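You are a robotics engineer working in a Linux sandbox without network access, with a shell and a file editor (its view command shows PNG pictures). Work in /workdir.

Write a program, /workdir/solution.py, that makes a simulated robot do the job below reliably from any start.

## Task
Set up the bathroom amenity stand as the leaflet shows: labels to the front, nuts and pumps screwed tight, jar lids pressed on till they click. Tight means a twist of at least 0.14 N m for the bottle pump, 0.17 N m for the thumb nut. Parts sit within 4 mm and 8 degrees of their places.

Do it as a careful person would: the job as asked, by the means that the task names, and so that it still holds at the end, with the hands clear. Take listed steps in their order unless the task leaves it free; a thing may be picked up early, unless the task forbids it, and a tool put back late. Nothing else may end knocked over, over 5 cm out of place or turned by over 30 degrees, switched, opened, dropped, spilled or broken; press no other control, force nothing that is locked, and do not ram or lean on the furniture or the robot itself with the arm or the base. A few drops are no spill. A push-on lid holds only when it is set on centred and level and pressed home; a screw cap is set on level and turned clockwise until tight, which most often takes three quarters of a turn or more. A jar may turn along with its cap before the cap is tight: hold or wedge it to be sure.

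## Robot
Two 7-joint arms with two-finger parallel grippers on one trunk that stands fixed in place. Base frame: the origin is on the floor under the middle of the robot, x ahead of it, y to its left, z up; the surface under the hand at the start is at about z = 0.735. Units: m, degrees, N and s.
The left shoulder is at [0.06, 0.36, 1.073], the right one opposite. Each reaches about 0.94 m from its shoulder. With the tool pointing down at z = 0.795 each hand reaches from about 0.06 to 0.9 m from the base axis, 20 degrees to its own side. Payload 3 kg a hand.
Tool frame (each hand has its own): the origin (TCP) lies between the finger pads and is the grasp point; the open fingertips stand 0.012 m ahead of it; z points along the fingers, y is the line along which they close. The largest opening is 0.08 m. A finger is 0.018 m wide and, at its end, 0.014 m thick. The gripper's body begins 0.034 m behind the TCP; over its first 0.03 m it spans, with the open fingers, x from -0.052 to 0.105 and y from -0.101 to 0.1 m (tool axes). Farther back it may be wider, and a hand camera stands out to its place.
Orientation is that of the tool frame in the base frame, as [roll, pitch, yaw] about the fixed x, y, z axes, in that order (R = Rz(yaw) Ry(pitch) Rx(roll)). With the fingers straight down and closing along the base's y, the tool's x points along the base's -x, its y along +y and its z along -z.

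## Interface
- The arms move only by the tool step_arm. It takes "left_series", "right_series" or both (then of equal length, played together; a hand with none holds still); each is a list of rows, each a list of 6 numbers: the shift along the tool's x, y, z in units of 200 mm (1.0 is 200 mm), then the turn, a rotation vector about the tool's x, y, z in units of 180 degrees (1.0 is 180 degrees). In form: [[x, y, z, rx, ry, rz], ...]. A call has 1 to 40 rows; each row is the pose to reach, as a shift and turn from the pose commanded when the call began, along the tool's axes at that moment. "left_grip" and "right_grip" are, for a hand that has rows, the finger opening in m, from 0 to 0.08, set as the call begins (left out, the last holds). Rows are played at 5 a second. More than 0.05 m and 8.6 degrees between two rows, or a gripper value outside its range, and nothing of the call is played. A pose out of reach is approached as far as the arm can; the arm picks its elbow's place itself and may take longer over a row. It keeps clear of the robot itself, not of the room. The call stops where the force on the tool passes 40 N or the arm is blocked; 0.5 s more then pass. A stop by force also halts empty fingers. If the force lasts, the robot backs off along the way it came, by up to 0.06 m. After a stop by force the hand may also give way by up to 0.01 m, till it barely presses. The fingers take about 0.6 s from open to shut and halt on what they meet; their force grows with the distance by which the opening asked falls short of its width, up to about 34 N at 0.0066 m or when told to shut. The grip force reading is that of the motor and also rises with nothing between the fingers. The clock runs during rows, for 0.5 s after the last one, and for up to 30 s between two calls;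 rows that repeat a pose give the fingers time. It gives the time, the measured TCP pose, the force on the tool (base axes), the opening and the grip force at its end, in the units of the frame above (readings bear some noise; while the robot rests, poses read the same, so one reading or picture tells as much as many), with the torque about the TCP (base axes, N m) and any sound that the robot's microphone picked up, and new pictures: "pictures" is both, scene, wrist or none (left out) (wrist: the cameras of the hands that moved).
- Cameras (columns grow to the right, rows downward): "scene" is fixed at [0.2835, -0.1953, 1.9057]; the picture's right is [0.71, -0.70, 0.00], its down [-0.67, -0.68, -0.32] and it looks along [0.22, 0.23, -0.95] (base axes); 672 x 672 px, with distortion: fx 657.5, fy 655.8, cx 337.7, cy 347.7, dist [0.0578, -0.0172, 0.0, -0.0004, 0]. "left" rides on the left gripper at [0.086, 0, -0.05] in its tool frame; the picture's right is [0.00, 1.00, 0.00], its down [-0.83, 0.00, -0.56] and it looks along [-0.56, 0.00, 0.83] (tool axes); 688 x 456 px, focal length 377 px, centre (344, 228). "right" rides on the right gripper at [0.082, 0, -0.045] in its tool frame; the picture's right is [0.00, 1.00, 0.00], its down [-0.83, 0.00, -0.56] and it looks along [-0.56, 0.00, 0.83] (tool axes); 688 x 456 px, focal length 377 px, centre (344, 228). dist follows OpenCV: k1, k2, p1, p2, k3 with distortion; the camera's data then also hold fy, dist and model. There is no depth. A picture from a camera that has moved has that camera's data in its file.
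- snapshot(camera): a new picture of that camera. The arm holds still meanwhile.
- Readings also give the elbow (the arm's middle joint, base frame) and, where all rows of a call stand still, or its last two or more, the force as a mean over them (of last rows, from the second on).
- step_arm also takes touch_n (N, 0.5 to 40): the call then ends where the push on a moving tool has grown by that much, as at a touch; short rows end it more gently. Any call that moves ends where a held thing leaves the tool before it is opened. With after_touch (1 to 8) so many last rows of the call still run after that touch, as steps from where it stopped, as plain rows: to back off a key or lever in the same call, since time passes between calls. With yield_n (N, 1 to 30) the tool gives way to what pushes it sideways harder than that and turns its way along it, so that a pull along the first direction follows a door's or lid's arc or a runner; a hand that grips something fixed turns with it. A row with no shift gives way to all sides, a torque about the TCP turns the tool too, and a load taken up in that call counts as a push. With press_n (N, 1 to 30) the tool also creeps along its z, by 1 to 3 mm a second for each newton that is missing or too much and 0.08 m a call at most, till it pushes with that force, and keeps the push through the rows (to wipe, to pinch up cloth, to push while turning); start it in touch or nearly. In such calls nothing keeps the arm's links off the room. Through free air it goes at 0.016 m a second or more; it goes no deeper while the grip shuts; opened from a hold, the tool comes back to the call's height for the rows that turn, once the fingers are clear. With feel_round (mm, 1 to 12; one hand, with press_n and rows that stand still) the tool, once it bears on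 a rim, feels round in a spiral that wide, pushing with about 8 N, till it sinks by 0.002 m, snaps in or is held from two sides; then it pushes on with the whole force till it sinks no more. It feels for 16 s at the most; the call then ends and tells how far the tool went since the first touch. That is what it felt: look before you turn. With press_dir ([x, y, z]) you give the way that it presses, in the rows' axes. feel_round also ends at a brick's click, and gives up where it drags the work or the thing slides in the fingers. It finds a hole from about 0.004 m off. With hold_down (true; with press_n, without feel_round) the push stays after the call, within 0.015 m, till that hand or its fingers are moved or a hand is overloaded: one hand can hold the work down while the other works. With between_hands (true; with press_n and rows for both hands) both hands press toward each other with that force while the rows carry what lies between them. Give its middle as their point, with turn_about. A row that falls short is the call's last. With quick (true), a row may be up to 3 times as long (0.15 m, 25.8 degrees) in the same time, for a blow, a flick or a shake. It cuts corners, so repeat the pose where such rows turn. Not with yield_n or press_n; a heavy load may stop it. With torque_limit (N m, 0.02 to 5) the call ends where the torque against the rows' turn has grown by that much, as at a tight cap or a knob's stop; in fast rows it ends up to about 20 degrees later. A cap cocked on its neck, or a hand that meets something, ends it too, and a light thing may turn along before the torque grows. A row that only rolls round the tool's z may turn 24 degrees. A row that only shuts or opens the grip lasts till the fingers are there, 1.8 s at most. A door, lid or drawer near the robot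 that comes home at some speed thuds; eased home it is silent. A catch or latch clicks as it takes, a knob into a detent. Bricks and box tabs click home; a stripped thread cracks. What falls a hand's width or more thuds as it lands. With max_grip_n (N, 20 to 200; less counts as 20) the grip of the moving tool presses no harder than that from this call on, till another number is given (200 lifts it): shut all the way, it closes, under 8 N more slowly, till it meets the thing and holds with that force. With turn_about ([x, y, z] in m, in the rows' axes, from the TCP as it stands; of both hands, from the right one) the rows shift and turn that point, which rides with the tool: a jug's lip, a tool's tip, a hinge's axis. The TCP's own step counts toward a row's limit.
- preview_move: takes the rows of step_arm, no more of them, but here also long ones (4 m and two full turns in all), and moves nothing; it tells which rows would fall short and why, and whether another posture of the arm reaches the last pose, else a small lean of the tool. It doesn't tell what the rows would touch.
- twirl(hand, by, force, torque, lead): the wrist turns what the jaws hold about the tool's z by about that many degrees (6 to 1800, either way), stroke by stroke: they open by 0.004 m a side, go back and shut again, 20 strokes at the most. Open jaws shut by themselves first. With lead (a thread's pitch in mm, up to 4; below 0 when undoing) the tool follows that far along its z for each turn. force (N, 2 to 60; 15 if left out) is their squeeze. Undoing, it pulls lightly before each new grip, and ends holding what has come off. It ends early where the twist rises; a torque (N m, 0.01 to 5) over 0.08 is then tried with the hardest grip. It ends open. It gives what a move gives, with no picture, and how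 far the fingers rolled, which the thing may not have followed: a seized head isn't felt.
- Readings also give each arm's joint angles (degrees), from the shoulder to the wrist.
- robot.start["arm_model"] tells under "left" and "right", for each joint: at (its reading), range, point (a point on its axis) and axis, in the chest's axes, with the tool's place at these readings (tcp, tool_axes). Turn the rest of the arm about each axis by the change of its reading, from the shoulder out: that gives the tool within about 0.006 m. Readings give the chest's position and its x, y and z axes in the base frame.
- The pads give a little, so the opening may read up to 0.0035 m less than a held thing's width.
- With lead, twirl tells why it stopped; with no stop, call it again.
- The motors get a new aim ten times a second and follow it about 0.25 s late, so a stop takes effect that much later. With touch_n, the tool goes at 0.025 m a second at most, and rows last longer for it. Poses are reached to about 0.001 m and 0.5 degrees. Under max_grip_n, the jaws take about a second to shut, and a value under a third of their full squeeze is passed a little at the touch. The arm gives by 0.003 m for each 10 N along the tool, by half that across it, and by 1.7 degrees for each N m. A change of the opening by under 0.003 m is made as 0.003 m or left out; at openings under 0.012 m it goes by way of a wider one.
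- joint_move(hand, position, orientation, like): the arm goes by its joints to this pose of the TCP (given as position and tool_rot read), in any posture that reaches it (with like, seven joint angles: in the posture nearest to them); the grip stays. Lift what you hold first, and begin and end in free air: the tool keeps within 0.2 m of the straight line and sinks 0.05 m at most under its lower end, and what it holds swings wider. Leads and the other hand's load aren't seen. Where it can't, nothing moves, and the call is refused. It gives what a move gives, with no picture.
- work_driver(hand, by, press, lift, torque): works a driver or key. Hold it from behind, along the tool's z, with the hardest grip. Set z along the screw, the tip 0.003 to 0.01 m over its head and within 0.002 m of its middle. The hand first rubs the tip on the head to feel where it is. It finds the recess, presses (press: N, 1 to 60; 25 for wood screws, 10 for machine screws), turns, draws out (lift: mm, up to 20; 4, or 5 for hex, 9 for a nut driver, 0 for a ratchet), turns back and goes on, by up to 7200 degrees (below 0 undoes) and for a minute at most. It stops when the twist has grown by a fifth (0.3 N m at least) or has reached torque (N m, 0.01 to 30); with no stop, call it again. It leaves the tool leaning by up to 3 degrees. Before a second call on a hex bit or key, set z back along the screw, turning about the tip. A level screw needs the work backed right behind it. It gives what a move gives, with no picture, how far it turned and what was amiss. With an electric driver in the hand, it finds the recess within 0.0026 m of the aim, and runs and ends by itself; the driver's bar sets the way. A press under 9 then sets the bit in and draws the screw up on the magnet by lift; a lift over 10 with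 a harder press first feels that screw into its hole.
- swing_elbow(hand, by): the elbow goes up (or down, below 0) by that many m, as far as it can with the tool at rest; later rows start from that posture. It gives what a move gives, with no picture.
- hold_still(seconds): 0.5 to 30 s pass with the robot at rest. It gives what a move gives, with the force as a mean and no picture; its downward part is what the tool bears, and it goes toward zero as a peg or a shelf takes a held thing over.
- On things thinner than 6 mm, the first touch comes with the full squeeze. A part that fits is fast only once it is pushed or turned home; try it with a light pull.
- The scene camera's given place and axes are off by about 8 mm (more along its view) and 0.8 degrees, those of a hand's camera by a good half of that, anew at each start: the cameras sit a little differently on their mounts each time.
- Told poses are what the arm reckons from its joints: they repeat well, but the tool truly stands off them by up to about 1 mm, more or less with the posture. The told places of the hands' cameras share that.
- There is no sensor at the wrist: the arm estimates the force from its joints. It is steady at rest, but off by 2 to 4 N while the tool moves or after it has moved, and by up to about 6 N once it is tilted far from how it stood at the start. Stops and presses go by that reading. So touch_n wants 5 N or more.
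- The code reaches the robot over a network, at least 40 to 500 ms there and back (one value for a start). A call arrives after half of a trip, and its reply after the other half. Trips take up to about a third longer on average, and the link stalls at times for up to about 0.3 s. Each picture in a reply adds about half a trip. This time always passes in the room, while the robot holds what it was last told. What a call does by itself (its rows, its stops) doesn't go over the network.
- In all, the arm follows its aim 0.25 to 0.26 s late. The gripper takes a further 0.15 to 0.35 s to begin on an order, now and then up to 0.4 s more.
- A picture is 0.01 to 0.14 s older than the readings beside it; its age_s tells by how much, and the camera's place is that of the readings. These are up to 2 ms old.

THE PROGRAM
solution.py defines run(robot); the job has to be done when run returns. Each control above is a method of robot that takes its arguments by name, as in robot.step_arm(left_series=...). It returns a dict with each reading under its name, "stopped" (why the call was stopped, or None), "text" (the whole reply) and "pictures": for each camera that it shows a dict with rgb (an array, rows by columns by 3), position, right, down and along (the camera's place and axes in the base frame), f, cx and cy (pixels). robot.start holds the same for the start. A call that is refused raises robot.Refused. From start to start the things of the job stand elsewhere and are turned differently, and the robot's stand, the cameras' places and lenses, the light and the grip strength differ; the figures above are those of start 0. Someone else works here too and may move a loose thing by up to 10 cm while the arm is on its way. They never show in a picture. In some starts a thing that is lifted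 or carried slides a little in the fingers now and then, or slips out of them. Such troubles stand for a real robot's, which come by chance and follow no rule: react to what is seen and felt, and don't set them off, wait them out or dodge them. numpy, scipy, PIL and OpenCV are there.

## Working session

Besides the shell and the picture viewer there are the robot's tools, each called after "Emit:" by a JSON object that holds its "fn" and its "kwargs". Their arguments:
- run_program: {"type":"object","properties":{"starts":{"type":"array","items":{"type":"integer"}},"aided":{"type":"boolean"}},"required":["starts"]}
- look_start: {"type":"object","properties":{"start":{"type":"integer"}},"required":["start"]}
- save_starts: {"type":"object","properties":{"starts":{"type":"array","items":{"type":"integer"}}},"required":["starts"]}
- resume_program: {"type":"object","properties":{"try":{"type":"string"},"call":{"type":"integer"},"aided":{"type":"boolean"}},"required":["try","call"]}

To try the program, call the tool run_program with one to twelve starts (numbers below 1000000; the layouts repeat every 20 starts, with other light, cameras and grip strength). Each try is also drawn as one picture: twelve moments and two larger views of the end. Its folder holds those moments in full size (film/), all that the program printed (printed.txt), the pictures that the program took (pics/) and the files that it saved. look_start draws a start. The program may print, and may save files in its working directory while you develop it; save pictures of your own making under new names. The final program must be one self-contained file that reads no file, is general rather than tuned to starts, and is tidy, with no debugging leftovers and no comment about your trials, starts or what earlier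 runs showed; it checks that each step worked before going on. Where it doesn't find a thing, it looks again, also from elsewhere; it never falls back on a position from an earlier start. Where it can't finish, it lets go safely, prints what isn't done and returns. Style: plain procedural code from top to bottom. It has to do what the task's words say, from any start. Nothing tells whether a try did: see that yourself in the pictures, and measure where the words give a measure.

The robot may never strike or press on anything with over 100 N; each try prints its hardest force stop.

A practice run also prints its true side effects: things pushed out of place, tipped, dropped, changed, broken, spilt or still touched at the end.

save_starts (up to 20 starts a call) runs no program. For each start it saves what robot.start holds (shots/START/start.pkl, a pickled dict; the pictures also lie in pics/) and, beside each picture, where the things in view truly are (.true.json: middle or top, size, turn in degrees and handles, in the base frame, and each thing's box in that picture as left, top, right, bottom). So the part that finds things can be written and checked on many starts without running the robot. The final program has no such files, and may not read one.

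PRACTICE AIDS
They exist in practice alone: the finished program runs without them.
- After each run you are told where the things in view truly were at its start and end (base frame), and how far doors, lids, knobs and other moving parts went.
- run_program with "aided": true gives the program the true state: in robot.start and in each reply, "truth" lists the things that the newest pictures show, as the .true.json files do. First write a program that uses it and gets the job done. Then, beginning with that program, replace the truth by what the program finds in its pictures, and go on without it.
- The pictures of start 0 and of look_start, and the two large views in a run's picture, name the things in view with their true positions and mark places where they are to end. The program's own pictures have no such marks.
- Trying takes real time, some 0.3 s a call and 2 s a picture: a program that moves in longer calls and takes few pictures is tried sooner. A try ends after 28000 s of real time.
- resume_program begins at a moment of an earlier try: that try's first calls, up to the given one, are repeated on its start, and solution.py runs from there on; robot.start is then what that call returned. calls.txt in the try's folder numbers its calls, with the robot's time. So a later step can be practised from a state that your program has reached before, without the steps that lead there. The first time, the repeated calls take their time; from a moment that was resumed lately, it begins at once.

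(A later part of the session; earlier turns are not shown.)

```bash
cd /workdir; cat src/c_camera.py src/e_plan.py
```

```text
# ---------------------------------------------------------------- cameras


def take_view(hand):
    """The picture of the last reply, with what is needed to measure in it."""
    picture = link["reply"]["pictures"][hand]
    axes = Rotation.from_matrix(np.c_[picture["right"], picture["down"], picture["along"]]).as_matrix()
    view = dict(hand=hand, told=frame(axes, 1000 * np.array(picture["position"])),
                tool=told_pose(hand), width=opening(hand), focal=picture["f"],
                centre=np.array([picture["cx"], picture["cy"]]) - 0.5)
    view["load"] = (arms[hand]["holds"], arms[hand]["grip"])
    view["rgb"] = cv2.GaussianBlur(np.asarray(picture["rgb"], np.float32), (0, 0), 0.7)
    log_view(view, picture)  # DEV
    return view


def camera_pose(view):
    arm = arms[view["hand"]]
    return inv(arm["stand"]) @ view["told"] @ arm["mount"]


def pixels(view, points):
    """Where points that are given in the camera's frame show in the picture."""
    return view["centre"] + view["focal"] * points[..., :2] / np.maximum(points[..., 2:], 5.0)


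def in_picture(view, spots):
    return (np.abs(spots - view["centre"]) < view["centre"] - 5).all(-1)


def sample(image, spots):
    flat = spots.reshape(-1, spots.shape[-2], 2).astype(np.float32)
    values = cv2.remap(image, flat, None, cv2.INTER_LINEAR, borderMode=cv2.BORDER_REPLICATE)
    return values.reshape(spots.shape[:-1] + image.shape[2:])


def slopes(image, spots, normals, reach):
    """Change of colour across an edge, at offsets of up to reach pixels from each spot."""
    offsets = np.arange(-reach - 1, reach + 1.01, 0.5)
    line = spots[:, None] + offsets[:, None] * normals[:, None]
    along = (normals[:, ::-1] * [1, -1])[:, None]
    profile = sum(sample(image, line + k * along) for k in (-1, 0, 1)) / 3
    return offsets[1:-1], profile[:, 2:] - profile[:, :-2]


def peaks(offsets, response):
    """Offset and height of the highest point of each row."""
    top, rows = np.clip(response.argmax(1), 1, len(offsets) - 2), np.arange(len(response))
    before, height, after = (response[rows, top + k] for k in (-1, 0, 1))
    fine = 0.5 * (before - after) / np.minimum(before - 2 * height + after, -1e-9)
    return offsets[top] + 0.5 * np.clip(fine, -1, 1), height


def hidden(points, eye, blocks):
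    """Tells for each point whether a block stands between it and the eye."""
    inverse, half, corner = blocks
    size = (half - 0.15 * corner[:, None] * [1, 1, 0])[:, None]
    start = moved(inverse, points + 2.5 * unit(eye - points))
    way = moved(inverse, eye[None]) - start
    way[np.abs(way) < 1e-9] = 1e-9
    low, high = (-size - start) / way, (size - start) / way
    enter, leave = np.minimum(low, high).max(-1), np.maximum(low, high).min(-1)
    return (np.maximum(enter, 0) < np.minimum(leave, 1)).any(0)


def screens(view, name=None):
    """What can hide the named thing in the view, as a bundle that begins with the tops."""
    tool, half = inv(arms[view["hand"]]["stand"]) @ view["tool"], view["width"] / 2
    blocks = [block(-depth, depth, side * (half - 0.5), side * (half + thick), z0, z1, place=tool)
              for side in (1, -1) for depth, thick, z0, z1 in ((10, 15, -10, 13.5), (14, 27, -40, -10))]
    held, grip = view["load"]
    if held not in (None, name):
        blocks += blocks_of(held, tool @ inv(grip))
    return bundle(TOPS + FIXTURES + WALLS[:1] + blocks + part_blocks([name, held]))


def above_tops(blocks):
    return [part[len(TOPS):] for part in blocks]


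def viewpoints(target, distance):
    """Tool poses from which the hand's camera looks at the target."""
    turns = np.array([pose(yaw=yaw, pitch=lean) @ DOWN
                      for yaw in range(0, 360, 20) for lean in (0, 20, -18, -34)])
    return shifted(turns, target - turns[:, :3, :3] @ (LENS + distance * LENS_AXIS))


def look(hand, target, distance, earlier=(), name=None, toward=np.zeros(3)):
    """Takes a picture of the target, or the named thing there, from another side than before.

    toward is a way in which the camera should face.
    """
    tools = np.vstack([viewpoints(target, distance), viewpoints(target, distance + 70)])
    eyes, here = moved(tools, LENS[None])[:, 0], tool_pose(hand)
    cost = 0.5 * strain(hand, tools) + np.repeat([0, 0.8], len(tools) // 2) \
        + np.abs(posture(hand, tools)["roll"] - roll_of(hand)) / 200 + norm(tools[:, :3, 3] - here[:3, 3]) / 500
    cost -= 8 * unit(target - eyes) @ toward
    for view in earlier:
        apart = angle(eyes - target, camera_pose(view)[:3, 3] - target)
        cost += 4 * np.maximum(1 - apart / 55, 0) ** 2
    blocks, body = obstacles(hand, more=[block(-400, 500, -700, 700, -100, 115)]), hand_points(80)
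    if name:
        screen = bundle(FIXTURES + WALLS[:1] + part_blocks([name]))
        probes = target + np.mgrid[-1:2, -1:2, 0:2].reshape(3, -1).T * [15, 15, 10]
        cost += [4 * hidden(probes, eye, screen).mean() for eye in eyes]
    for index in np.argsort(cost):
        if np.isfinite(cost[index]) and gaps(hand, tools[index], body, blocks).min() > 15 \
                and route(hand, tools[index], 80):
            travel(hand, tools[index], 80, picture=True)
            return take_view(hand)
    raise RuntimeError(f"the {hand} hand can't look there")


# ---------------------------------------------------------------- finding the stand


def spot_stand(view):
    """Rough pose of the stand in the base frame, from the pattern of its light pockets."""
    grey = np.log(cv2.GaussianBlur(view["rgb"].mean(2), (0, 0), 1.5) + 10)
    probes = np.array([[(x + i * (a + 5), y + j * (b + 5), SLAB)
                        for i, j in ((0, 0), (1, 0), (-1, 0), (0, 1), (0, -1))]
                       for x, y, a, b, _ in POCKETS]).reshape(-1, 3)
    origins = np.mgrid[400:850:4.0, -350:350:4.0, 735:736].reshape(3, -1).T
    best = (-np.inf, None)
    for yaw in range(-20, 21, 2):
        spots = pixels(view, moved(inv(view["told"]), origins[:, None] + moved(pose(yaw=yaw), probes)))
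        light = sample(grey, spots).reshape(len(origins), -1, 5)
        contrast = np.clip(light[..., :1] - light[..., 1:], -0.6, 0.6).mean((1, 2))
        contrast *= in_picture(view, spots).mean(1)
        if contrast.max() > best[0]:
            best = (contrast.max(), pose(*origins[contrast.argmax()], yaw))
    log("stand contrast", best[0], as_step(best[1]))  # DEV
    return best[1] if best[0] > 0.3 else None


def stand_edges(view, reach):
    """Edges of the pockets and of the slab: their points, and where and how they run in the view."""
    camera = camera_pose(view)
    eye, found = camera[:3, 3], []
    for x, y, a, b, corner in POCKETS + [SLAB_OUTLINE]:
        if corner:
            rim = ring(SLAB, a, count=32)
            outward = unit(rim * [1, 1, 0])
        else:
            steps = np.linspace(-0.85, 0.85, 8 if a < 50 else 20)
            sides = [(sign, t) for sign in (1, -1) for t in steps]
            square = np.array(sides + [side[::-1] for side in sides])
            rim = np.c_[square * [a, b], np.full(len(square), SLAB)]
            outward = np.c_[np.trunc(square), np.zeros(len(square))]
        rim = rim + [x, y, 0]
        far = dot(eye - rim, outward) < 0
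        if a < 50:
            rim[far, 2] = FLOOR
            opposite = np.where(far, SLAB, FLOOR)
            crossing = rim + (eye - rim) * ((opposite - rim[:, 2]) / (eye[2] - rim[:, 2]))[:, None]
            usable = distances(bundle([block(x - a, x + a, y - b, y + b, 0, 60, corner)]), crossing)[0] < -0.3
        else:
            usable = far
        found.append(np.c_[rim, outward, np.full(len(rim), -1 if a < 50 else 1)][usable])
    found = np.vstack(found)
    points, outward, sign = found[:, :3], found[:, 3:6], found[:, 6:]
    spots, ahead, beyond = (pixels(view, moved(inv(camera), points + 0.1 * way))
                            for way in (0, np.cross(UP, outward), outward))
    normals = unit(ahead - spots)[:, ::-1] * [1, -1]
    normals *= np.sign(dot(beyond - spots, normals))[:, None]
    offsets, change = slopes(view["rgb"], spots, normals, reach)
    offset, height = peaks(offsets, change.mean(2) * sign)
    good = (height > 4) & in_picture(view, spots) & ~hidden(points, eye, above_tops(screens(view)))
    return points[good], (spots + offset[:, None] * normals)[good], normals[good]


def calibrate(hand, views, reaches):
    """Fits the stand's pose and the camera's seat on this hand; tells the typical miss in pixels."""
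    arm = arms[hand]
    for reach in reaches:
        edges, stand = [stand_edges(view, reach) for view in views], arm["stand"]

        def misses(change):
            place, mount = stand @ nudge(change[:6]), nudge(change[6:])
            return np.concatenate([
                dot(pixels(view, moved(inv(view["told"] @ mount) @ place, points)) - spots, normals)
                for view, (points, spots, normals) in zip(views, edges)])

        def doubts(change):
            level = (stand @ nudge(change[:6]))[:2, 2]
            return np.r_[change[6:] / [5, 5, 8, 0.4, 0.4, 0.4], 400 * level, 30 * change[2]]

        best = np.r_[np.zeros(6), as_step(arm["mount"])]
        for scale in (reach, reach / 3, reach / 5):
            weight = 1 / np.hypot(misses(best), scale)
            best = least_squares(lambda change: np.r_[weight * misses(change), doubts(change)], best,
                                 method="lm").x
        arm["stand"], arm["mount"] = stand @ nudge(best[:6]), nudge(best[6:])
    log("calibrated", hand, as_step(arm["stand"]), as_step(arm["mount"]), np.median(np.abs(misses(best))))  # DEV
    return np.median(np.abs(misses(best)))


def balance_white(hand, views):
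    """Sets the gains under which the pockets' floors have their known shade."""
    floors, shades = np.array([(x, y, (FLOOR + SLAB) / 2) for x, y, *_ in POCKETS]), []
    for view in views:
        camera = camera_pose(view)
        spots = pixels(view, moved(inv(camera), floors))
        shown = in_picture(view, spots) & ~hidden(floors, camera[:3, 3], above_tops(screens(view)))
        shades.append(sample(view["rgb"], spots)[shown])
    shades = np.vstack(shades)
    lit = shades[shades.sum(1) > np.median(shades.sum(1))]
    arms[hand]["gain"] = (np.array([176, 175, 161]) / np.median(lit, 0)).astype(np.float32)
    log("gain", arms[hand]["gain"])  # DEV


def find_stand():
    """Finds the stand from above."""
    for hand, x, y in (("left", 450, 50), ("right", 450, -50), ("left", 380, 150), ("right", 380, -150)):
        home, goal = tool_pose(hand), pose(x, y, 1110) @ DOWN
        follow(hand, between(home, goal) + [goal] * 2, picture=True)
        stand = spot_stand(take_view(hand))
        if stand is not None:
            arms[hand].update(stand=stand, resting=False)
            arms[other(hand)]["stand"] = stand
            return hand
        follow(hand, between(goal, home))
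    raise RuntimeError("the stand isn't to be seen")


def measure_stand(hand):
    """Calibrates this hand's camera on the stand's pockets, seen from all sides; gives the views."""
    side, views = 1 if hand == "left" else -1, []
    for x, y in ((0, 110), (0, 10), (-20, 120), (20, 60), (0, -30)):
        views.append(look(hand, np.array([x, y * side, SLAB]), 260, views))
    if calibrate(hand, views, (20, 16, 12, 8, 5, 3, 2, 2)) > 0.4:
        raise RuntimeError("the stand's pockets can't be measured")
    balance_white(hand, views)
    return views


def feel_height(hand, views):
    """Touches the bare middle of the stand and corrects the calibration by what is felt."""
    above = pose(0, 90 if hand == "left" else -10, SLAB + 32) @ DOWN
    travel(hand, shifted(above, 70 * UP), 0)
    follow(hand, between(tool_pose(hand), above, 20) + [above] * 2)
    if follow(hand, between(above, shifted(above, -36 * UP), 1.3), touch_n=6):
        rise = tool_pose(hand)[2, 3] - SLAB - 14
        log("height", rise)  # DEV
        if abs(rise) > 0.7:
            arms[hand]["stand"] = shifted(arms[hand]["stand"], rise * UP)
            calibrate(hand, views, (12, 6, 3, 2))
    follow(hand, between(tool_pose(hand), shifted(above, 70 * UP), 20))


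def find_leaflet(views):
    """Shrinks the room that is kept free for the leaflet to where its light margin shows."""
    edge = [(y, 0, 0, -1) for y in range(-200, 201, 40)] \
        + [(213 * side, z, side, 0) for side in (1, -1) for z in (15, 30, 45, 60)]
    probes = np.array([(0, y + step * right, z + step * up) for y, z, right, up in edge for step in (-4, 6)])
    origins = np.mgrid[200:330:4.0, -200:200:5.0, 0:1].reshape(3, -1).T
    best = (0.3, None)
    for yaw in range(-14, 15, 2):
        total, count = 0.0, 6.0
        for view in views:
            points = origins[:, None] + moved(pose(yaw=yaw, pitch=30), probes)
            spots = pixels(view, moved(inv(camera_pose(view)), points))
            light, shown = np.log(sample(view["rgb"][..., 0], spots) + 10), in_picture(view, spots)[:, ::2]
            total += dot(np.clip(light[:, ::2] - light[:, 1::2], -0.6, 0.6), shown)
            count += shown.sum(1)
        if (total / count).max() > best[0]:
            best = ((total / count).max(), pose(*origins[(total / count).argmax()], yaw, 30))
    log("leaflet", best[0], None if best[1] is None else as_step(best[1]))  # DEV
    if best[1] is not None:
        WALLS[3] = block(-4, 150, -220, 220, -100, 310, place=best[1])

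# ---------------------------------------------------------------- planning

NO_MOVE = dict(cost=np.inf)


def way_out(tool):
    """The way by which open fingers come to a thing and leave it: upward, between the jaws."""
    return unit(UP - tool[:3, 1] * tool[2, 1])


def room_cost(hand, name, place, grip, width):
    """What the lack of room round the thing costs for this grip, and the opening to use there."""
    tool, own = place @ grip, blocks_of(name, place)
    key = (hand, width, tuple(np.round(tool[:3].ravel() + 0.001, 2)))
    if key not in link["rooms"]:
        blocks, above = obstacles(hand, [name], own), shifted(tool, 60 * way_out(tool))
        way = [shifted(tool, back * way_out(tool)) for back in (0, 15, 35)] \
            + [shifted(above, rise * UP) for rise in (0, 45, 100)]
        best = (np.inf, 0)
        for slack, cost in ((2.5, 0.9), (5, 0.3), (9, 0.0)):
            wide, room = min(width + 2 * slack, 80), np.inf
            for step in way:
                room = np.minimum(room, gaps(hand, step, hand_points(wide), blocks))
                if room.min() < -1:
                    break
            if room.min() > -1:
                tight = max(8 - room[len(TOPS):-len(own)].min(), 0) / 5 + 2 * max(-room.min(), 0)
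                best = min(best, (cost + tight, wide))
            elif room[:-len(own)].min() < -1:
                break
        link["rooms"][key] = best
    return link["rooms"][key]


def reach_cost(hand, tools):
    """The strain at these poses and above them, with a surcharge near poses that have failed."""
    cost = np.maximum(strain(hand, tools), strain(hand, shifted(tools, 80 * UP)))
    for failed in arms[hand]["failed"]:
        apart = norm(tools[:, :3, 3] - failed[:3, 3]) / 120 + norm(tools[:, :3, 0] - failed[:3, 0]) \
            + 2 * norm(tools[:, :3, 2] - failed[:3, 2])
        cost = cost + 2 * np.maximum(1 - apart, 0)
    return cost


def best_put(hand, name, grip, width, targets, limit=9.0):
    """The cheapest of the target poses for a thing that is held by this grip."""
    overhang = max(1 - moved(targets[0] @ grip, hand_points(width + 10)[0][:2 * len(FINGER)])[:, 2].min(), 0)
    targets = shifted(targets, overhang * UP)
    best, costs = NO_MOVE, reach_cost(hand, targets @ grip) + (overhang / 4) ** 2
    for index in np.argsort(costs):
        if costs[index] >= min(limit, best["cost"] - 0.05):
            break
        cost, wide = room_cost(hand, name, targets[index], grip, width)
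        if costs[index] + cost < min(limit, best["cost"]):
            best = dict(cost=costs[index] + cost, target=targets[index], release=wide)
    return best


def askew_grips(name, place):
    """Grips for a thing that is far off or hemmed in: the usual ones, shifted and tipped to gain room."""
    kind, random, found = KINDS[things[name]["kind"]], np.random.default_rng(2), []
    holds, _, prices = (np.array(column) for column in zip(*kind["grips"]))
    bounds, skin = np.array([6, 0.01, 6, 26, 8, 32]), shell(kind["blocks"], 2.5)

    def squeeze(index, change):
        """The changed grip, centred on the thing; its width; how much narrower it is 5 mm less deep."""
        grip = holds[index] @ nudge(change)
        x, y, z = moved(inv(grip), skin).T
        beside = [3 * (np.maximum(np.abs(x) - 9, 0) + np.maximum(z - tip, 0)) for tip in (12.5, 7.5)]
        full, less = [np.array([(y - off).max(), (-y - off).max()]) for off in beside]
        return grip @ pose(y=(full[0] - full[1]) / 2), full.sum(), (full - less).max()

    def wants(change, index, hand, blocks):
        grip, width, taper = squeeze(index, change)
        tool, body, count = place @ grip, hand_points(width + 5), len(kind["blocks"])
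        room = np.min([gaps(hand, shifted(tool, back * way_out(tool)), body, blocks) for back in (0, 25)], 0)
        arm = posture(hand, tool)
        short = np.r_[3 * (2.5 - room[:len(TOPS)]), 7 - room[len(TOPS):-count], 6 * (0.7 - room[-count:]),
                      3 * (taper - 3.5), 2 * (width - 70), arm["span"] - 704,
                      abs(arm["roll"] - np.mean(ROLL_RANGE[hand])) - 137]
        return np.r_[np.maximum(short, 0) ** 2 / 4, change / bounds * [1, 0, 1, 1.6, 0.5, 1.6], prices[index]]

    for hand in arms:
        blocks = obstacles(hand, [name], blocks_of(name, place))
        indices, changes = random.integers(len(holds), size=30000), random.uniform(-bounds, bounds, (30000, 6))
        able = np.flatnonzero(strain(hand, place @ holds[indices] @ nudge(changes)) < 3.5)[:1200]
        for k in sorted(able, key=lambda k: norm(wants(changes[k], indices[k], hand, blocks)))[:16]:
            fit = least_squares(lambda step: wants(step - 50, indices[k], hand, blocks), changes[k] + 50,
                                bounds=(50 - bounds, 50 + bounds), diff_step=1e-4, x_scale=bounds, max_nfev=35)
            grip, width, taper = squeeze(indices[k], fit.x - 50)
            if taper < 6 and width < 74:
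                found.append((grip, width, prices[indices[k]] + np.abs(fit.x[[3, 5]] - 50).sum() / 15))
    return found


def best_move(name, place, targets, lean=180, more=(), limit=9.0):
    """The cheapest hand, grip and target for bringing the thing from its place to one of the targets.

    lean limits the tool's slant at the target; more holds grips beside the usual ones.
    """
    options = KINDS[things[name]["kind"]]["grips"] + list(more)
    holds, widths, prices = (np.array(column) for column in zip(*options))
    slant = angle((targets[0] @ holds)[:, :3, 2], -UP)
    hands, best = list(arms), dict(cost=limit)
    costs = np.array([prices + reach_cost(hand, place @ holds) for hand in hands])
    bounds = costs + np.where(slant < lean, lean_cost(slant), np.inf)
    for side, index in zip(*np.unravel_index(np.argsort(bounds, axis=None)[:6000], bounds.shape)):
        if bounds[side, index] >= best["cost"] - 0.1:
            break
        hand, grip, width, cost = hands[side], holds[index], widths[index], costs[side, index]
        if cost + reach_cost(hand, targets @ grip).min() < best["cost"]:
            room, wide = room_cost(hand, name, place, grip, width)
            put = best_put(hand, name, grip, width, targets, best["cost"] - cost - room)
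            if put is not NO_MOVE:
                best = dict(put, cost=cost + room + put["cost"], hand=hand, grip=grip, width=width,
                            wide=wide, targets=targets)
    return best if "hand" in best else NO_MOVE


def seats(name):
    """The poses in which the part can be set into its place."""
    kind = things[name]["kind"]
    seat = shifted(things[name]["goal"], SEATS[kind][0] * UP)
    return np.array([seat @ pose(yaw=yaw) for yaw in KINDS[kind]["yaws"]])


def free_places(name, attitude=np.eye(4)):
    """Poses in which the thing, tipped like attitude, can be set down on free table between the arms."""
    kind, middle = things[name]["kind"], inv(arms["left"]["stand"])[1, 3]
    blocks, skin = bundle(TOPS[1:] + part_blocks([name])), shell(KINDS[kind]["blocks"], 15)
    centred = frame(attitude[:3, :3], np.zeros(3))
    centred = shifted(centred, -middle_of(kind, centred) * [1, 1, 0] - lowest(kind, centred) * UP)
    yaws = KINDS[kind]["yaws"] if kind == "bar" else ROUND[::2]
    spots = []
    for x in (-170, -205, -240, -280):
        for y in middle + np.arange(-240, 241, 40):
            places = np.array([pose(x, y, 0, yaw) @ centred for yaw in yaws])
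            places = places[places[:, 0, 2] < 0.4]
            room = distances(blocks, moved(places, skin).reshape(-1, 3)).min(1)
            if room.min() > 12:
                crowd = np.maximum(80 - room[2:], 0).sum() / 60
                spots.append((abs(y - middle) / 150 + abs(x + 175) / 100 + crowd, len(spots), places))
    if not spots:
        raise RuntimeError("no free room on the table")
    return np.vstack([places for _, _, places in sorted(spots)[:4]])


def plan_move(name, park=False):
    """The next move for a part: into its place if that can be done well, else on to free table."""
    link["rooms"], thing = {}, things[name]
    kind, place, detour = thing["kind"], thing["pose"], 1 + 1.5 * thing["moves"]
    lean = dict(nut=2, lid=2, pump=70, sign=70).get(kind, 36)
    move = NO_MOVE if park else dict(best_move(name, place, seats(name), lean, limit=12), final=True)
    if move["cost"] > 3 and kind not in ("pump", "sign"):
        upright = free_places(name)
        relay = best_move(name, place, upright, limit=11)
        if relay["cost"] > 3:
            attitude = place if levelled(kind, place, 50) is None else levelled(kind, place, 50)
            aside = best_move(name, place, free_places(name, attitude), more=askew_grips(name, place), limit=20)
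            if aside["cost"] + (0 if attitude[2, 2] > 0.9 else 4 + detour) < relay["cost"]:
                relay = aside
        onward = best_move(name, upright[0], seats(name), lean)["cost"] if np.isfinite(move["cost"]) else 0
        if relay["cost"] + detour + onward < move["cost"]:
            move = dict(relay, final=False)
    if not np.isfinite(move["cost"]):
        raise RuntimeError("no grip has room")
    log("plan", name, move["hand"], "final" if move["final"] else "relay", move["cost"], "grip", as_step(move["grip"] @ DOWN), move["width"], move["wide"], move["release"], "to", as_step(move["target"]))  # DEV
    return move
```

```bash
cd /workdir; cat src/d_vision.py src/f_parts.py
```

```text
# ---------------------------------------------------------------- finding the parts

# Each colour is a stroke in the plane of log(red / green) and log(green / blue): its two ends and
# its width, then the mean and spread of the log of its brightness.
COLOURS = {
    "white": ((0.0, 0.07), (0.08, 0.19), 0.04, 4.85, 0.35),
    "black": ((-0.02, 0.0), (0.12, 0.25), 0.07, 3.05, 0.35),
    "orange": ((0.56, 0.75), (0.72, 1.25), 0.08, 3.9, 0.5),
    "green": ((-0.2, 0.55), (-0.8, 0.48), 0.09, 3.8, 0.5),
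    "purple": ((0.33, -0.15), (0.34, -0.6), 0.08, 4.0, 0.5),
    "blue": ((-0.15, -0.16), (-0.36, -0.28), 0.06, 4.2, 0.4),
    "pink": ((0.47, 0.03), (0.53, 0.22), 0.07, 4.3, 0.4),
    "teal": ((-0.3, 0.13), (-1.05, 0.02), 0.08, 3.8, 0.45),
    "brass": ((0.25, 1.1), (0.45, 1.6), 0.12, 4.0, 0.55),
    "tan": ((0.3, 0.66), (0.45, 0.8), 0.06, 4.5, 0.45),
    "yellow": ((0.09, 0.65), (0.18, 0.97), 0.05, 4.55, 0.45),
    "wood": ((0.13, 0.33), (0.26, 0.52), 0.04, 4.6, 0.5),
    "table": ((-0.1, -0.01), (-0.19, -0.08), 0.035, 4.6, 0.45),
    "slate": ((-0.07, 0.0), (-0.01, 0.05), 0.035, 4.2, 0.45),
}
SHAPE_DATA = {}


def shape_data(kind):
    """Points on a kind's skin with their normals, areas and paint, and its middle and size."""
    if kind not in SHAPE_DATA:
        solids, random = KINDS[kind]["solids"], np.random.default_rng(0)
        hulls = [ConvexHull(solid) for solid in solids]
        faces = np.vstack([solid[hull.simplices] for solid, hull in zip(solids, hulls)])
        normals = np.vstack([hull.equations[:, :3] for hull in hulls])
        areas = np.cumsum(norm(np.cross(faces[:, 1] - faces[:, 0], faces[:, 2] - faces[:, 0])))
        chosen = np.searchsorted(areas, (np.arange(220) + 0.5) / 220 * areas[-1])
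        points = (random.dirichlet([1, 1, 1], 220)[..., None] * faces[chosen]).sum(1)
        normals = normals[chosen]
        label = (points >= LABEL[0] - 0.1).all(1) & (points <= LABEL[2] + 0.1).all(1) & (kind == "bottle")
        white = label | (points[:, 2] < -0.5) | ((normals[:, 2] > 0.9) & (kind == "jar")
                                                 & (norm(points[:, :2]) < 18.5))
        middle = points[points[:, 2] > -0.5].mean(0) * UP
        SHAPE_DATA[kind] = dict(points=points, normals=normals, white=white, middle=middle,
                                size=norm(points[points[:, 2] > -0.5] - middle).max())
    return SHAPE_DATA[kind]


def middle_of(kind, place):
    return moved(place, shape_data(kind)["middle"][None])[..., 0, :]


def colour_map(view, colour):
    """How likely each point of the half-size picture is to have this colour."""
    if "colours" not in view:
        small = cv2.resize(view["rgb"], None, fx=0.5, fy=0.5, interpolation=cv2.INTER_AREA)
        level = np.log(small * arms[view["hand"]]["gain"] + 6)
        tint, light, odds = level[..., :2] - level[..., 1:], level.mean(2), {}
        for name, (one, two, width, mean, spread) in COLOURS.items():
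            way = np.subtract(two, one)
            off = tint - one - np.clip((tint - one) @ way / (way @ way), 0, 1)[..., None] * way
            square = dot(off, off) / width ** 2 + ((light - mean) / spread) ** 2
            odds[name] = (1 + square / 6) ** -4.5 / (width * (norm(way) + 2.5 * width) * spread)
        total = sum(odds.values()) + 0.05
        view["colours"] = {name: (odd / total).astype(np.float32) for name, odd in odds.items()}
    return view["colours"][colour]


def outline(view, kind, place, screen):
    """Points of the thing that should lie on edges in the view, with the edges' normals there."""
    camera = camera_pose(view)
    seen_from, eye = inv(camera) @ place, camera[:3, 3]
    if middle_of(kind, seen_from)[2] < 30:
        return np.zeros((0, 3)), np.zeros((0, 2)), 1
    loops = []
    for solid in KINDS[kind]["solids"]:
        spots = pixels(view, moved(seen_from, solid)).astype(np.float32)
        loops.append(solid[cv2.convexHull(spots, returnPoints=False)[:, 0]])
    covers = [pixels(view, moved(seen_from, loop)) for loop in loops]
    loops += [line for line, facing in KINDS[kind]["lines"]
              if unit(inv(seen_from)[:3, 3] - line.mean(0)) @ facing > 0.25]
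    points, normals = [], []
    for index, loop in enumerate(loops):
        loop = np.vstack([loop, loop[:1]])
        spots = pixels(view, moved(seen_from, loop))
        run = np.r_[0, np.cumsum(norm(np.diff(spots, axis=0)) + 1e-6)]
        marks = np.arange(0.5, run[-1], max(3, run[-1] / 150))
        side = np.searchsorted(run, marks) - 1
        part = ((marks - run[side]) / np.diff(run)[side])[:, None]
        found = loop[side] + part * (loop[side + 1] - loop[side])
        bare = np.ones(len(found), bool)
        for number, cover in enumerate(covers):
            if number != index < len(covers):
                inward = unit(np.roll(cover, -1, 0) - cover)[:, ::-1] * [-1, 1]
                bare &= dot(pixels(view, moved(seen_from, found))[:, None] - cover, inward).min(1) < -1
        points.append(found[bare])
        normals.append((unit(spots[side + 1] - spots[side])[:, ::-1] * [1, -1])[bare])
    points, normals = np.vstack(points), np.vstack(normals)
    shown = in_picture(view, pixels(view, moved(seen_from, points)))
    shown &= ~hidden(moved(place, points), eye, screen)
    return points[shown], normals[shown], max(len(points), 1)


def edge_matches(view, kind, place, screen, reach):
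    """For each point of the outline: how far the picture's nearest edge lies off, and how strong it is."""
    points, normals, count = outline(view, kind, place, screen)
    if len(points) < 8:
        return None
    if "root" not in view:
        view["root"] = 12 * np.sqrt(view["rgb"] * arms[view["hand"]]["gain"] + 2)
    local = moved(inv(camera_pose(view)) @ place, points)
    offsets, change = slopes(view["root"], pixels(view, local), normals, reach)
    offset, height = peaks(offsets, norm(change) * np.exp(-0.5 * (offsets / (1.2 * reach)) ** 2))
    return dict(points=points, local=local, normals=normals, offset=offset, height=height,
                share=len(points) / count)


def fit_pose(name, place, views, reaches, sigma=(20, 20, 20, 20, 20, 20), anchor=None):
    """Moves the thing's outline on to the edges in the views.

    sigma tells how far it is likely to move along and about the axes of anchor.
    """
    kind, change = things[name]["kind"], np.zeros(6)
    anchor = pose(*middle_of(kind, place)) if anchor is None else anchor
    offset, stiffness = inv(anchor) @ place, 1 / np.square(sigma, dtype=float)
    blocks = [screens(view, name) for view in views]
    for reach in reaches:
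        rows, gaps_px, weights = [], [], []
        for view, screen in zip(views, blocks):
            match = edge_matches(view, kind, place, screen, reach)
            if match is None:
                continue
            local, normals = match["local"], match["normals"]
            pull = view["focal"] / local[:, 2:] * np.c_[normals, -dot(normals, local[:, :2]) / local[:, 2]]
            pull = pull @ (inv(anchor) @ camera_pose(view))[:3, :3].T
            arm = moved(inv(anchor) @ place, match["points"]) - change[:3]
            rows.append(np.c_[pull, np.radians(np.cross(arm, pull))])
            gaps_px.append(match["offset"])
            weights.append(np.clip(match["height"] / 4 - 0.5, 0, 1) * min(1, 60 / len(local)))
        if not rows:
            break
        rows, gaps_px, weights, step = np.vstack(rows), np.hstack(gaps_px), np.hstack(weights), np.zeros(6)
        for scale in (reach, reach / 2, reach / 3, reach / 4):
            weight = weights / (1 + ((gaps_px - rows @ step) / scale) ** 2) / (0.5 + 0.25 * reach) ** 2
            step = np.linalg.solve(rows.T * weight @ rows + np.diag(stiffness),
                                   rows.T @ (weight * gaps_px) - stiffness * change)
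        change = change + step
        place = anchor @ nudge(change) @ offset
    return place


def agreement(name, place, view):
    """How well the view bears out this pose, from 0 to 1, and what share of the thing it shows."""
    kind, screen = things[name]["kind"], screens(view, name)
    match = edge_matches(view, kind, place, screen, 3)
    if match is None:
        return 0.0, 0.0
    edges = np.mean(np.clip(match["height"] / 3 - 0.6, 0, 1) * (np.abs(match["offset"]) < 1.3))
    data, camera = shape_data(kind), camera_pose(view)
    skin = moved(place, data["points"])
    spots = pixels(view, moved(inv(camera), skin))
    weight = np.maximum(dot(data["normals"] @ place[:3, :3].T, unit(camera[:3, 3] - skin)), 0) ** 2
    weight *= in_picture(view, spots) & ~hidden(skin, camera[:3, 3], screen)
    own, white = (sample(colour_map(view, colour), spots / 2) for colour in (things[name]["colour"], "white"))
    paint = weight @ np.where(data["white"], 1 - own, own) / (weight.sum() + 1e-6)
    return edges * min(1.0, 0.25 + paint), match["share"]


def support(name, place, views):
    """The agreement of several views, each counted by the share of the thing that it shows."""
    marks = np.array([agreement(name, place, view) for view in views])
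    return marks[:, 0] @ marks[:, 1] / max(marks[:, 1].sum(), 0.6)


def levelled(kind, place, limit):
    """The pose tipped to the nearest way in which the thing rests, if that is within the limit."""
    for rest in [np.eye(4)] + KINDS[kind]["rests"]:
        top = place[:3, :3] @ rest[2, :3]
        if len(KINDS[kind]["yaws"]) > 2 and abs(rest[2, 2]) < 0.5:
            top = unit(UP - place[:3, 2] * (place[2, 2] - rest[2, 2]))
        if angle(top, UP) < limit:
            middle = pose(*middle_of(kind, place))
            tip = angle(top, UP) * unit(np.cross(top, UP))
            return middle @ nudge(np.r_[0, 0, 0, tip]) @ inv(middle) @ place
    return None


def lowest(kind, place):
    return moved(place, np.vstack(KINDS[kind]["solids"]))[:, 2].min()


def height_over_ground(kind, place):
    """How far the thing's underside is above the fixed top or holder that would bear it."""
    points = np.vstack(KINDS[kind]["solids"])
    points = moved(place, points[points[:, 2] > -0.5])
    sole = points[points[:, 2] < points[:, 2].min() + 0.5]
    sole = sole + np.linspace(0, 1, 15)[:, None, None] * (sole.mean(0) - sole)
    tops = [middle[2, 3] + half[2] for middle, half, corner in TOPS[:2] + FIXTURES[4:]
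            if distances(bundle([(middle, half * [1, 1, 99], corner)]), sole.reshape(-1, 3)).min() < -2]
    return min(points[:, 2].min() - np.array(tops + [0]), key=abs)


def refine(name, place, views, reaches=(8, 6, 4, 3, 2)):
    """Fits the pose both freely and as resting flat; gives the better mark and its pose."""
    kind = things[name]["kind"]
    free = fit_pose(name, place, views, reaches)
    choices = [(0.0, free)]
    for start, again in ((place, reaches), (free, (4, 3, 2))):
        flat = levelled(kind, start, 14)
        if flat is not None:
            drop = height_over_ground(kind, flat)
            grounded = abs(drop) < 7
            flat = fit_pose(name, shifted(flat, -UP * drop * grounded), views, again,
                            (20, 20, 0.2 if grounded else 3, 0.05, 0.05, 20))
            choices.append((0.06 if grounded else 0.03, flat))
    marks = [support(name, choice, views) + bonus + 0.06 * (choice[2, 2] > 0.9) - misfit(name, choice)
             for bonus, choice in choices]
    return max(marks), choices[np.argmax(marks)][1]


def colour_seeds(name, views, near, count):
    """Points, as low and high corner give the region, at which the views show the thing's colour."""
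    kind, (low, high) = things[name]["kind"], near
    size = min(shape_data(kind)["size"], 40)
    grid = np.mgrid[low[0]:high[0]:7.0, low[1]:high[1]:7.0, 8:120:10.0].reshape(3, -1).T
    grid = grid[(grid[:, 2] < 70) | (kind in ("pump", "bar", "nut"))]
    grid = grid[(distances(bundle(WALLS), grid).min(0) > -15) & (grid[:, 0] > -375)]
    votes, voters = np.zeros(len(grid)), np.zeros(len(grid))
    for view in views:
        local = moved(inv(camera_pose(view)), grid)
        spots, chart = pixels(view, local), colour_map(view, things[name]["colour"])
        shown = in_picture(view, spots) & (norm(local) < 560) & (local[:, 2] > 60)
        shown[shown] = ~hidden(grid[shown], camera_pose(view)[:3, 3], above_tops(screens(view, name)))
        if not shown.any():
            continue
        radius = 0.5 * size * view["focal"] / np.median(local[shown, 2])
        blob = cv2.GaussianBlur(chart, (0, 0), 0.45 * radius) - cv2.GaussianBlur(chart, (0, 0), 1.3 * radius)
        values = np.zeros(len(grid))
        for part in np.array_split(np.flatnonzero(shown), len(grid) // 30000 + 1):
            values[part] = sample(blob, spots[part] / 2) if len(part) else 0
        votes, voters = votes + values, voters + shown
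    votes /= voters + 0.7
    others = part_blocks([name])
    seeds = []
    for index in np.argsort(-votes)[:3000]:
        if len(seeds) == count or votes[index] < 0.04:
            break
        if all(norm(grid[index] - seed) > 0.9 * size for seed in seeds) and \
                (not others or distances(bundle(others), grid[index][None]).min() > 0):
            seeds.append(grid[index])
    return seeds


def colour_poses(name, seed, views):
    """Poses round the seed in which the thing best covers its colour in the views, best first."""
    kind, random = things[name]["kind"], np.random.default_rng(1)
    data, patches = shape_data(kind), []
    for view in views:
        camera = camera_pose(view)
        local = moved(inv(camera), seed[None])[0]
        half = (data["size"] + 25) * view["focal"] * norm(local) / local[2] ** 2
        corner, pitch = pixels(view, local) - half, half / 24
        spots = corner + pitch * np.mgrid[:49, :49][::-1].transpose(1, 2, 0).reshape(-1, 2)
        rays = unit(np.c_[(spots - view["centre"]) / view["focal"], np.ones(len(spots))])
        fronts = moved(camera, rays * (norm(local) - min(data["size"], 30)))
        shown = in_picture(view, spots) & ~hidden(fronts, camera[:3, 3], above_tops(screens(view, name)))
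        own, white = (sample(colour_map(view, colour), spots / 2) for colour in (things[name]["colour"], "white"))
        patch = np.c_[own - 0.3, 0.7 * white - 0.7 * own] * shown[:, None]
        patches.append((view, inv(camera), corner, pitch, patch.reshape(49, 49, 2).astype(np.float32)))

    def cover(places):
        total = np.zeros(len(places))
        for view, inverse, corner, pitch, patch in patches:
            seen_from = (inverse @ places).astype(np.float32)
            points = moved(seen_from, data["points"].astype(np.float32))
            facing = -dot(data["normals"].astype(np.float32) @ seen_from[:, :3, :3].transpose(0, 2, 1), unit(points))
            values = sample(patch, (pixels(view, points) - corner) / pitch)
            total += dot(np.maximum(facing, 0), np.where(data["white"], values[..., 1], values[..., 0]))
        lowest = moved(places, data["points"])[..., 2].min(1)
        return total / len(patches) / 55 - np.maximum(-lowest - 1, 0) / 40

    centred = pose(*-data["middle"])
    round_thing = len(KINDS[kind]["yaws"]) > 2
    starts = [pose(*seed, yaw) @ rest @ centred
              for index, rest in enumerate([np.eye(4)] + KINDS[kind]["rests"])
              for yaw in range(0, 360 if kind in ("bottle", "pump") or index else 180, 30)[:2 if round_thing and not index else 12]]
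    places = np.array(starts)
    for shift, yaw, tilt, keep in ((8, 10, 3, 24), (5, 9, 7, 12), (3, 6, 6, 8), (2, 4, 4, 6), (1.3, 3, 3, 6)):
        steps = random.normal(size=(len(places), 600 // len(places), 6)) * [shift, shift, shift, tilt, tilt, yaw]
        steps[..., :2] *= max(1, data["size"] / 45)
        steps[:, 0] = 0
        middles = frame(np.tile(np.eye(3), (len(places), 1, 1)), middle_of(kind, places))[:, None]
        trials = middles @ nudge(steps.reshape(-1, 6)).reshape(*steps.shape[:2], 4, 4) @ inv(middles) @ places[:, None]
        marks = cover(trials.reshape(-1, 4, 4)).reshape(steps.shape[:2])
        order = np.argsort(-marks.max(1))[:keep]
        places = trials[order, marks.argmax(1)[order]]
    return places


def best_views(views, point, name, count=4):
    """The views that show this point best."""
    def merit(view):
        camera = camera_pose(view)
        local = moved(inv(camera), point[None])
        probes = point + np.mgrid[-1:2, -1:2, 0:2].reshape(3, -1).T * [18, 18, 12]
        shown = in_picture(view, pixels(view, moved(inv(camera), probes)))
        return (shown & ~hidden(probes, camera[:3, 3], screens(view, name))).mean() * 300 / (norm(local[0]) + 100)

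    ranked = sorted(((merit(view), index) for index, view in enumerate(views)), reverse=True)
    return [views[index] for mark, index in ranked[:count] if mark > 0.2]


def search(name, views, near, hints=()):
    """The pose that the views bear out best, among the hints and in the region, and its mark."""
    best = (0.0, None)
    for hint in hints:
        chosen = best_views(views, middle_of(things[name]["kind"], hint), name)
        if chosen:
            best = max(best, refine(name, hint, chosen), key=lambda found: found[0])
    for seed in colour_seeds(name, views, near, 5) if best[0] < 0.6 else []:
        chosen = best_views(views, seed, name)
        for place in colour_poses(name, seed, chosen) if chosen else []:
            best = max(best, refine(name, place, chosen), key=lambda found: found[0])
        if best[0] > 0.75:
            break
    return best


def misfit(name, place):
    """A deduction for a pose in which the thing floats or sits inside something else."""
    data, others = shape_data(things[name]["kind"]), part_blocks([name, things[name]["base"]])
    skin = moved(place, data["points"])
    core = moved(place, (data["points"] + data["middle"]) / 2)
    sunk = -distances(bundle(TOPS[:2] + WALLS[:3]), skin).min()
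    shared = (distances(bundle(others), core).min(0) < 0).mean() if others else 0
    afloat = distances(bundle(TOPS + FIXTURES + part_blocks([name])), skin).min()
    return np.clip((sunk - 4) / 30, 0, 0.5) + np.clip((afloat - 5) / 30, 0, 0.5) + shared


def face_label(name, place, views):
    """Turns a bottle's pose so that its label is where the views have it; tells if they leave no doubt."""
    grid = np.mgrid[-22:-21, -14:15:7, 27:60:8].reshape(3, -1).T.astype(float)
    odds = np.zeros(4)
    for view in views:
        camera, screen = camera_pose(view), screens(view, name)
        for side in range(4):
            turned = place @ pose(yaw=90 * side)
            points = moved(turned, grid)
            spots = pixels(view, moved(inv(camera), points))
            shown = in_picture(view, spots) & ~hidden(points, camera[:3, 3], screen)
            facing = -turned[:3, 0] @ unit(camera[:3, 3] - points.mean(0))
            if facing > 0.15 and shown.sum() > 5:
                own, white = (np.mean(sample(colour_map(view, colour), spots[shown] / 2))
                              for colour in (things[name]["colour"], "white"))
                odds[side] += min(1, 3 * facing) * np.sqrt(shown.mean()) * (0.2 + white - 1.5 * own)
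    first, second = np.argsort(-odds)[:2]
    log("label", name, odds)  # DEV
    return place @ pose(yaw=90 * first), odds[first] - odds[second] > 0.35


# ---------------------------------------------------------------- keeping track of the parts

TABLE = ((-380, -610), (400, 600))
SIDE_AIMS = ((-120, 260), (-130, 420), (150, 440), (150, 280), (30, 350))
MIDDLE_AIMS = ((170, 90), (0, 80), (-200, 90), (-270, 330))


def around(point):
    """The region to which a thing at this point may have been moved."""
    return point[:2] - 140, point[:2] + 140


def hand_for(point):
    """The hand to look at this point with: the one that is at work, unless it is too far off."""
    def effort(hand):
        way = moved(arms[hand]["stand"], point[None])[0] - arms[hand]["shoulder"]
        return max(norm(way[:2]), 760) + 0.2 * abs(way[1]) + 70 * arms[hand]["resting"]

    return min(arms, key=effort)


def sweep(hand, aims):
    """Pictures of these points, mirrored to the hand's own half of the table."""
    side, views = 1 if hand == "left" else -1, []
    for x, y in aims:
        views.append(look(hand, np.array([x, y * side, 30.0]), 300, views))
    return views


def take_stock(views, without=None):
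    """Searches the views for the loose parts that are missing or no longer where they were."""
    loose = [name for name in things if not things[name]["done"] and name != without]
    for name in sorted(loose, key=lambda name: (things[name]["pose"] is None, things[name]["colour"] == "white")):
        thing = things[name]
        near, hints = TABLE, HOLDERS.get(thing["kind"], [])
        if thing["pose"] is not None:
            middle = middle_of(thing["kind"], thing["pose"])
            chosen = best_views(views, middle, name)
            if len(chosen) < 2 or support(name, thing["pose"], chosen) > 0.5:
                continue
            near, hints = around(middle), [thing["pose"]]
        mark, place = search(name, views, near, hints)
        if thing["pose"] is None or mark < 0.55 or norm(middle_of(thing["kind"], place) - middle) > 3:  # DEV
            log("stock", name, mark, None if place is None else as_step(place))  # DEV
        if mark > 0.55:
            thing["pose"] = place


def survey():
    """Calibrates both hands on the stand and finds the parts."""
    for name, kind, colour, goal, base in PARTS:
        things[name] = dict(kind=kind, colour=colour, goal=pose(*goal), base=base, pose=None, moves=0,
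                            fastened=False, done=False)
    first, views, backdrops = find_stand(), [], []
    for hand in (first, other(first)):
        seen = measure_stand(hand)
        feel_height(hand, seen)
        aim = np.array([240, 110 if hand == "left" else -110, 0])
        backdrops.append(look(hand, aim, 340, toward=np.array([0.6, 0, -0.8])))
        views += seen + sweep(hand, SIDE_AIMS)
    find_leaflet(backdrops)
    take_stock(views + backdrops)
    for kind in ("nut", "pump", "lid", "mug"):
        twins = sorted((thing for thing in things.values() if thing["kind"] == kind and thing["pose"] is not None),
                       key=lambda thing: thing["goal"][1, 3])
        for thing, place in zip(twins, sorted((thing["pose"] for thing in twins), key=lambda place: place[1, 3])):
            thing["pose"] = place


def locate(name, views=()):
    """Measures the part's pose anew from close by; if it isn't there, searches the whole table."""
    thing, kind, views = things[name], things[name]["kind"], list(views)
    for _ in range(4):
        if thing["pose"] is None:
            take_stock(sum((sweep(hand, SIDE_AIMS + MIDDLE_AIMS) for hand in arms), []))
        if thing["pose"] is None:
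            break
        aim = middle_of(kind, thing["pose"])
        hand = views[0]["hand"] if views else hand_for(aim)
        for count in (2, 3, 4, 5):
            while len(views) < count:
                views.append(look(hand, aim, 240, views, name))
            mark, place = search(name, views, around(aim), [thing["pose"]])
            sure = mark > 0.65
            if sure and kind == "bottle":
                place, sure = face_label(name, place, views)
            if sure or (count > 2 and mark < 0.65):
                break
        log("located", name, mark, sure, len(views), None if place is None else as_step(place), "views", [view["id"] for view in views])  # DEV
        thing["pose"] = place if mark > 0.45 else None
        if mark > 0.45 and norm(middle_of(kind, place) - aim) < 45:
            take_stock(views, name)
            return
        views = []
    raise RuntimeError("it isn't to be seen")


def stand_as_seen(view):
    """The stand's pose in this view, which shows the small errors of the arm in this posture."""
    seen, sigma = np.eye(4), np.array([1.5, 1.5, 0.7, 0.1, 0.1, 0.2])
    for reach in (9, 5, 3):
        points, spots, normals = stand_edges(dict(view, told=seen_told(view, seen)), reach)
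        if len(points) < 30:
            return np.eye(4)

        def misses(change):
            local = moved(inv(camera_pose(view)) @ nudge(change), points)
            return dot(pixels(view, local) - spots, normals)

        change = as_step(seen)
        for scale in (reach, reach / 3, reach / 6):
            weight = 1 / np.hypot(misses(change), scale) / np.sqrt(max(1, len(points) / 60))
            change = least_squares(lambda step: np.r_[weight * misses(step), step / sigma], change, method="lm").x
        seen = nudge(change)
    log("stand seen", as_step(seen), len(points), np.median(np.abs(misses(change))))  # DEV
    return seen if np.median(np.abs(misses(change))) < 0.7 else np.eye(4)


def seen_told(view, seen):
    stand = arms[view["hand"]]["stand"]
    return stand @ inv(seen) @ inv(stand) @ view["told"]


def fit_in_hand(view):
    """Corrects the grip by what the hand's camera shows of the held thing; tells if it has slid."""
    arm = arms[view["hand"]]
    name, tool = arm["holds"], inv(arm["stand"]) @ view["tool"]
    believed = tool @ inv(arm["grip"])
    place = fit_pose(name, believed, [view], (5, 4, 3, 2), (0.5, 0.3, 0.3, 0.5, 0.7, 1), tool)
    steady = best = agreement(name, place, view)[0]
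    if steady < 0.75:
        for sag in (0, 3, 6, 10, 15):
            for tip in (0, 5, -5, 11, -11, 20, -20, 32, -32):
                start = shifted(tool @ pose(pitch=tip) @ inv(arm["grip"]), -sag * way_out(tool))
                trial = fit_pose(name, start, [view], (8, 5, 3, 2), (3, 0.3, 3, 1, 6, 2), tool)
                mark, share = agreement(name, trial, view)
                mark = mark * min(1, 4 * share) - 0.002 * (sag + abs(tip))
                if mark > max(best, steady + 0.12):
                    best, place = mark, trial
    change = as_step(inv(tool) @ place @ arm["grip"])
    log("in hand", name, steady, best, change, "view", view["id"])  # DEV
    arm["grip"] = inv(place) @ tool
    return norm(change[:3]) > 2.5 or norm(change[3:]) > 2.5
```

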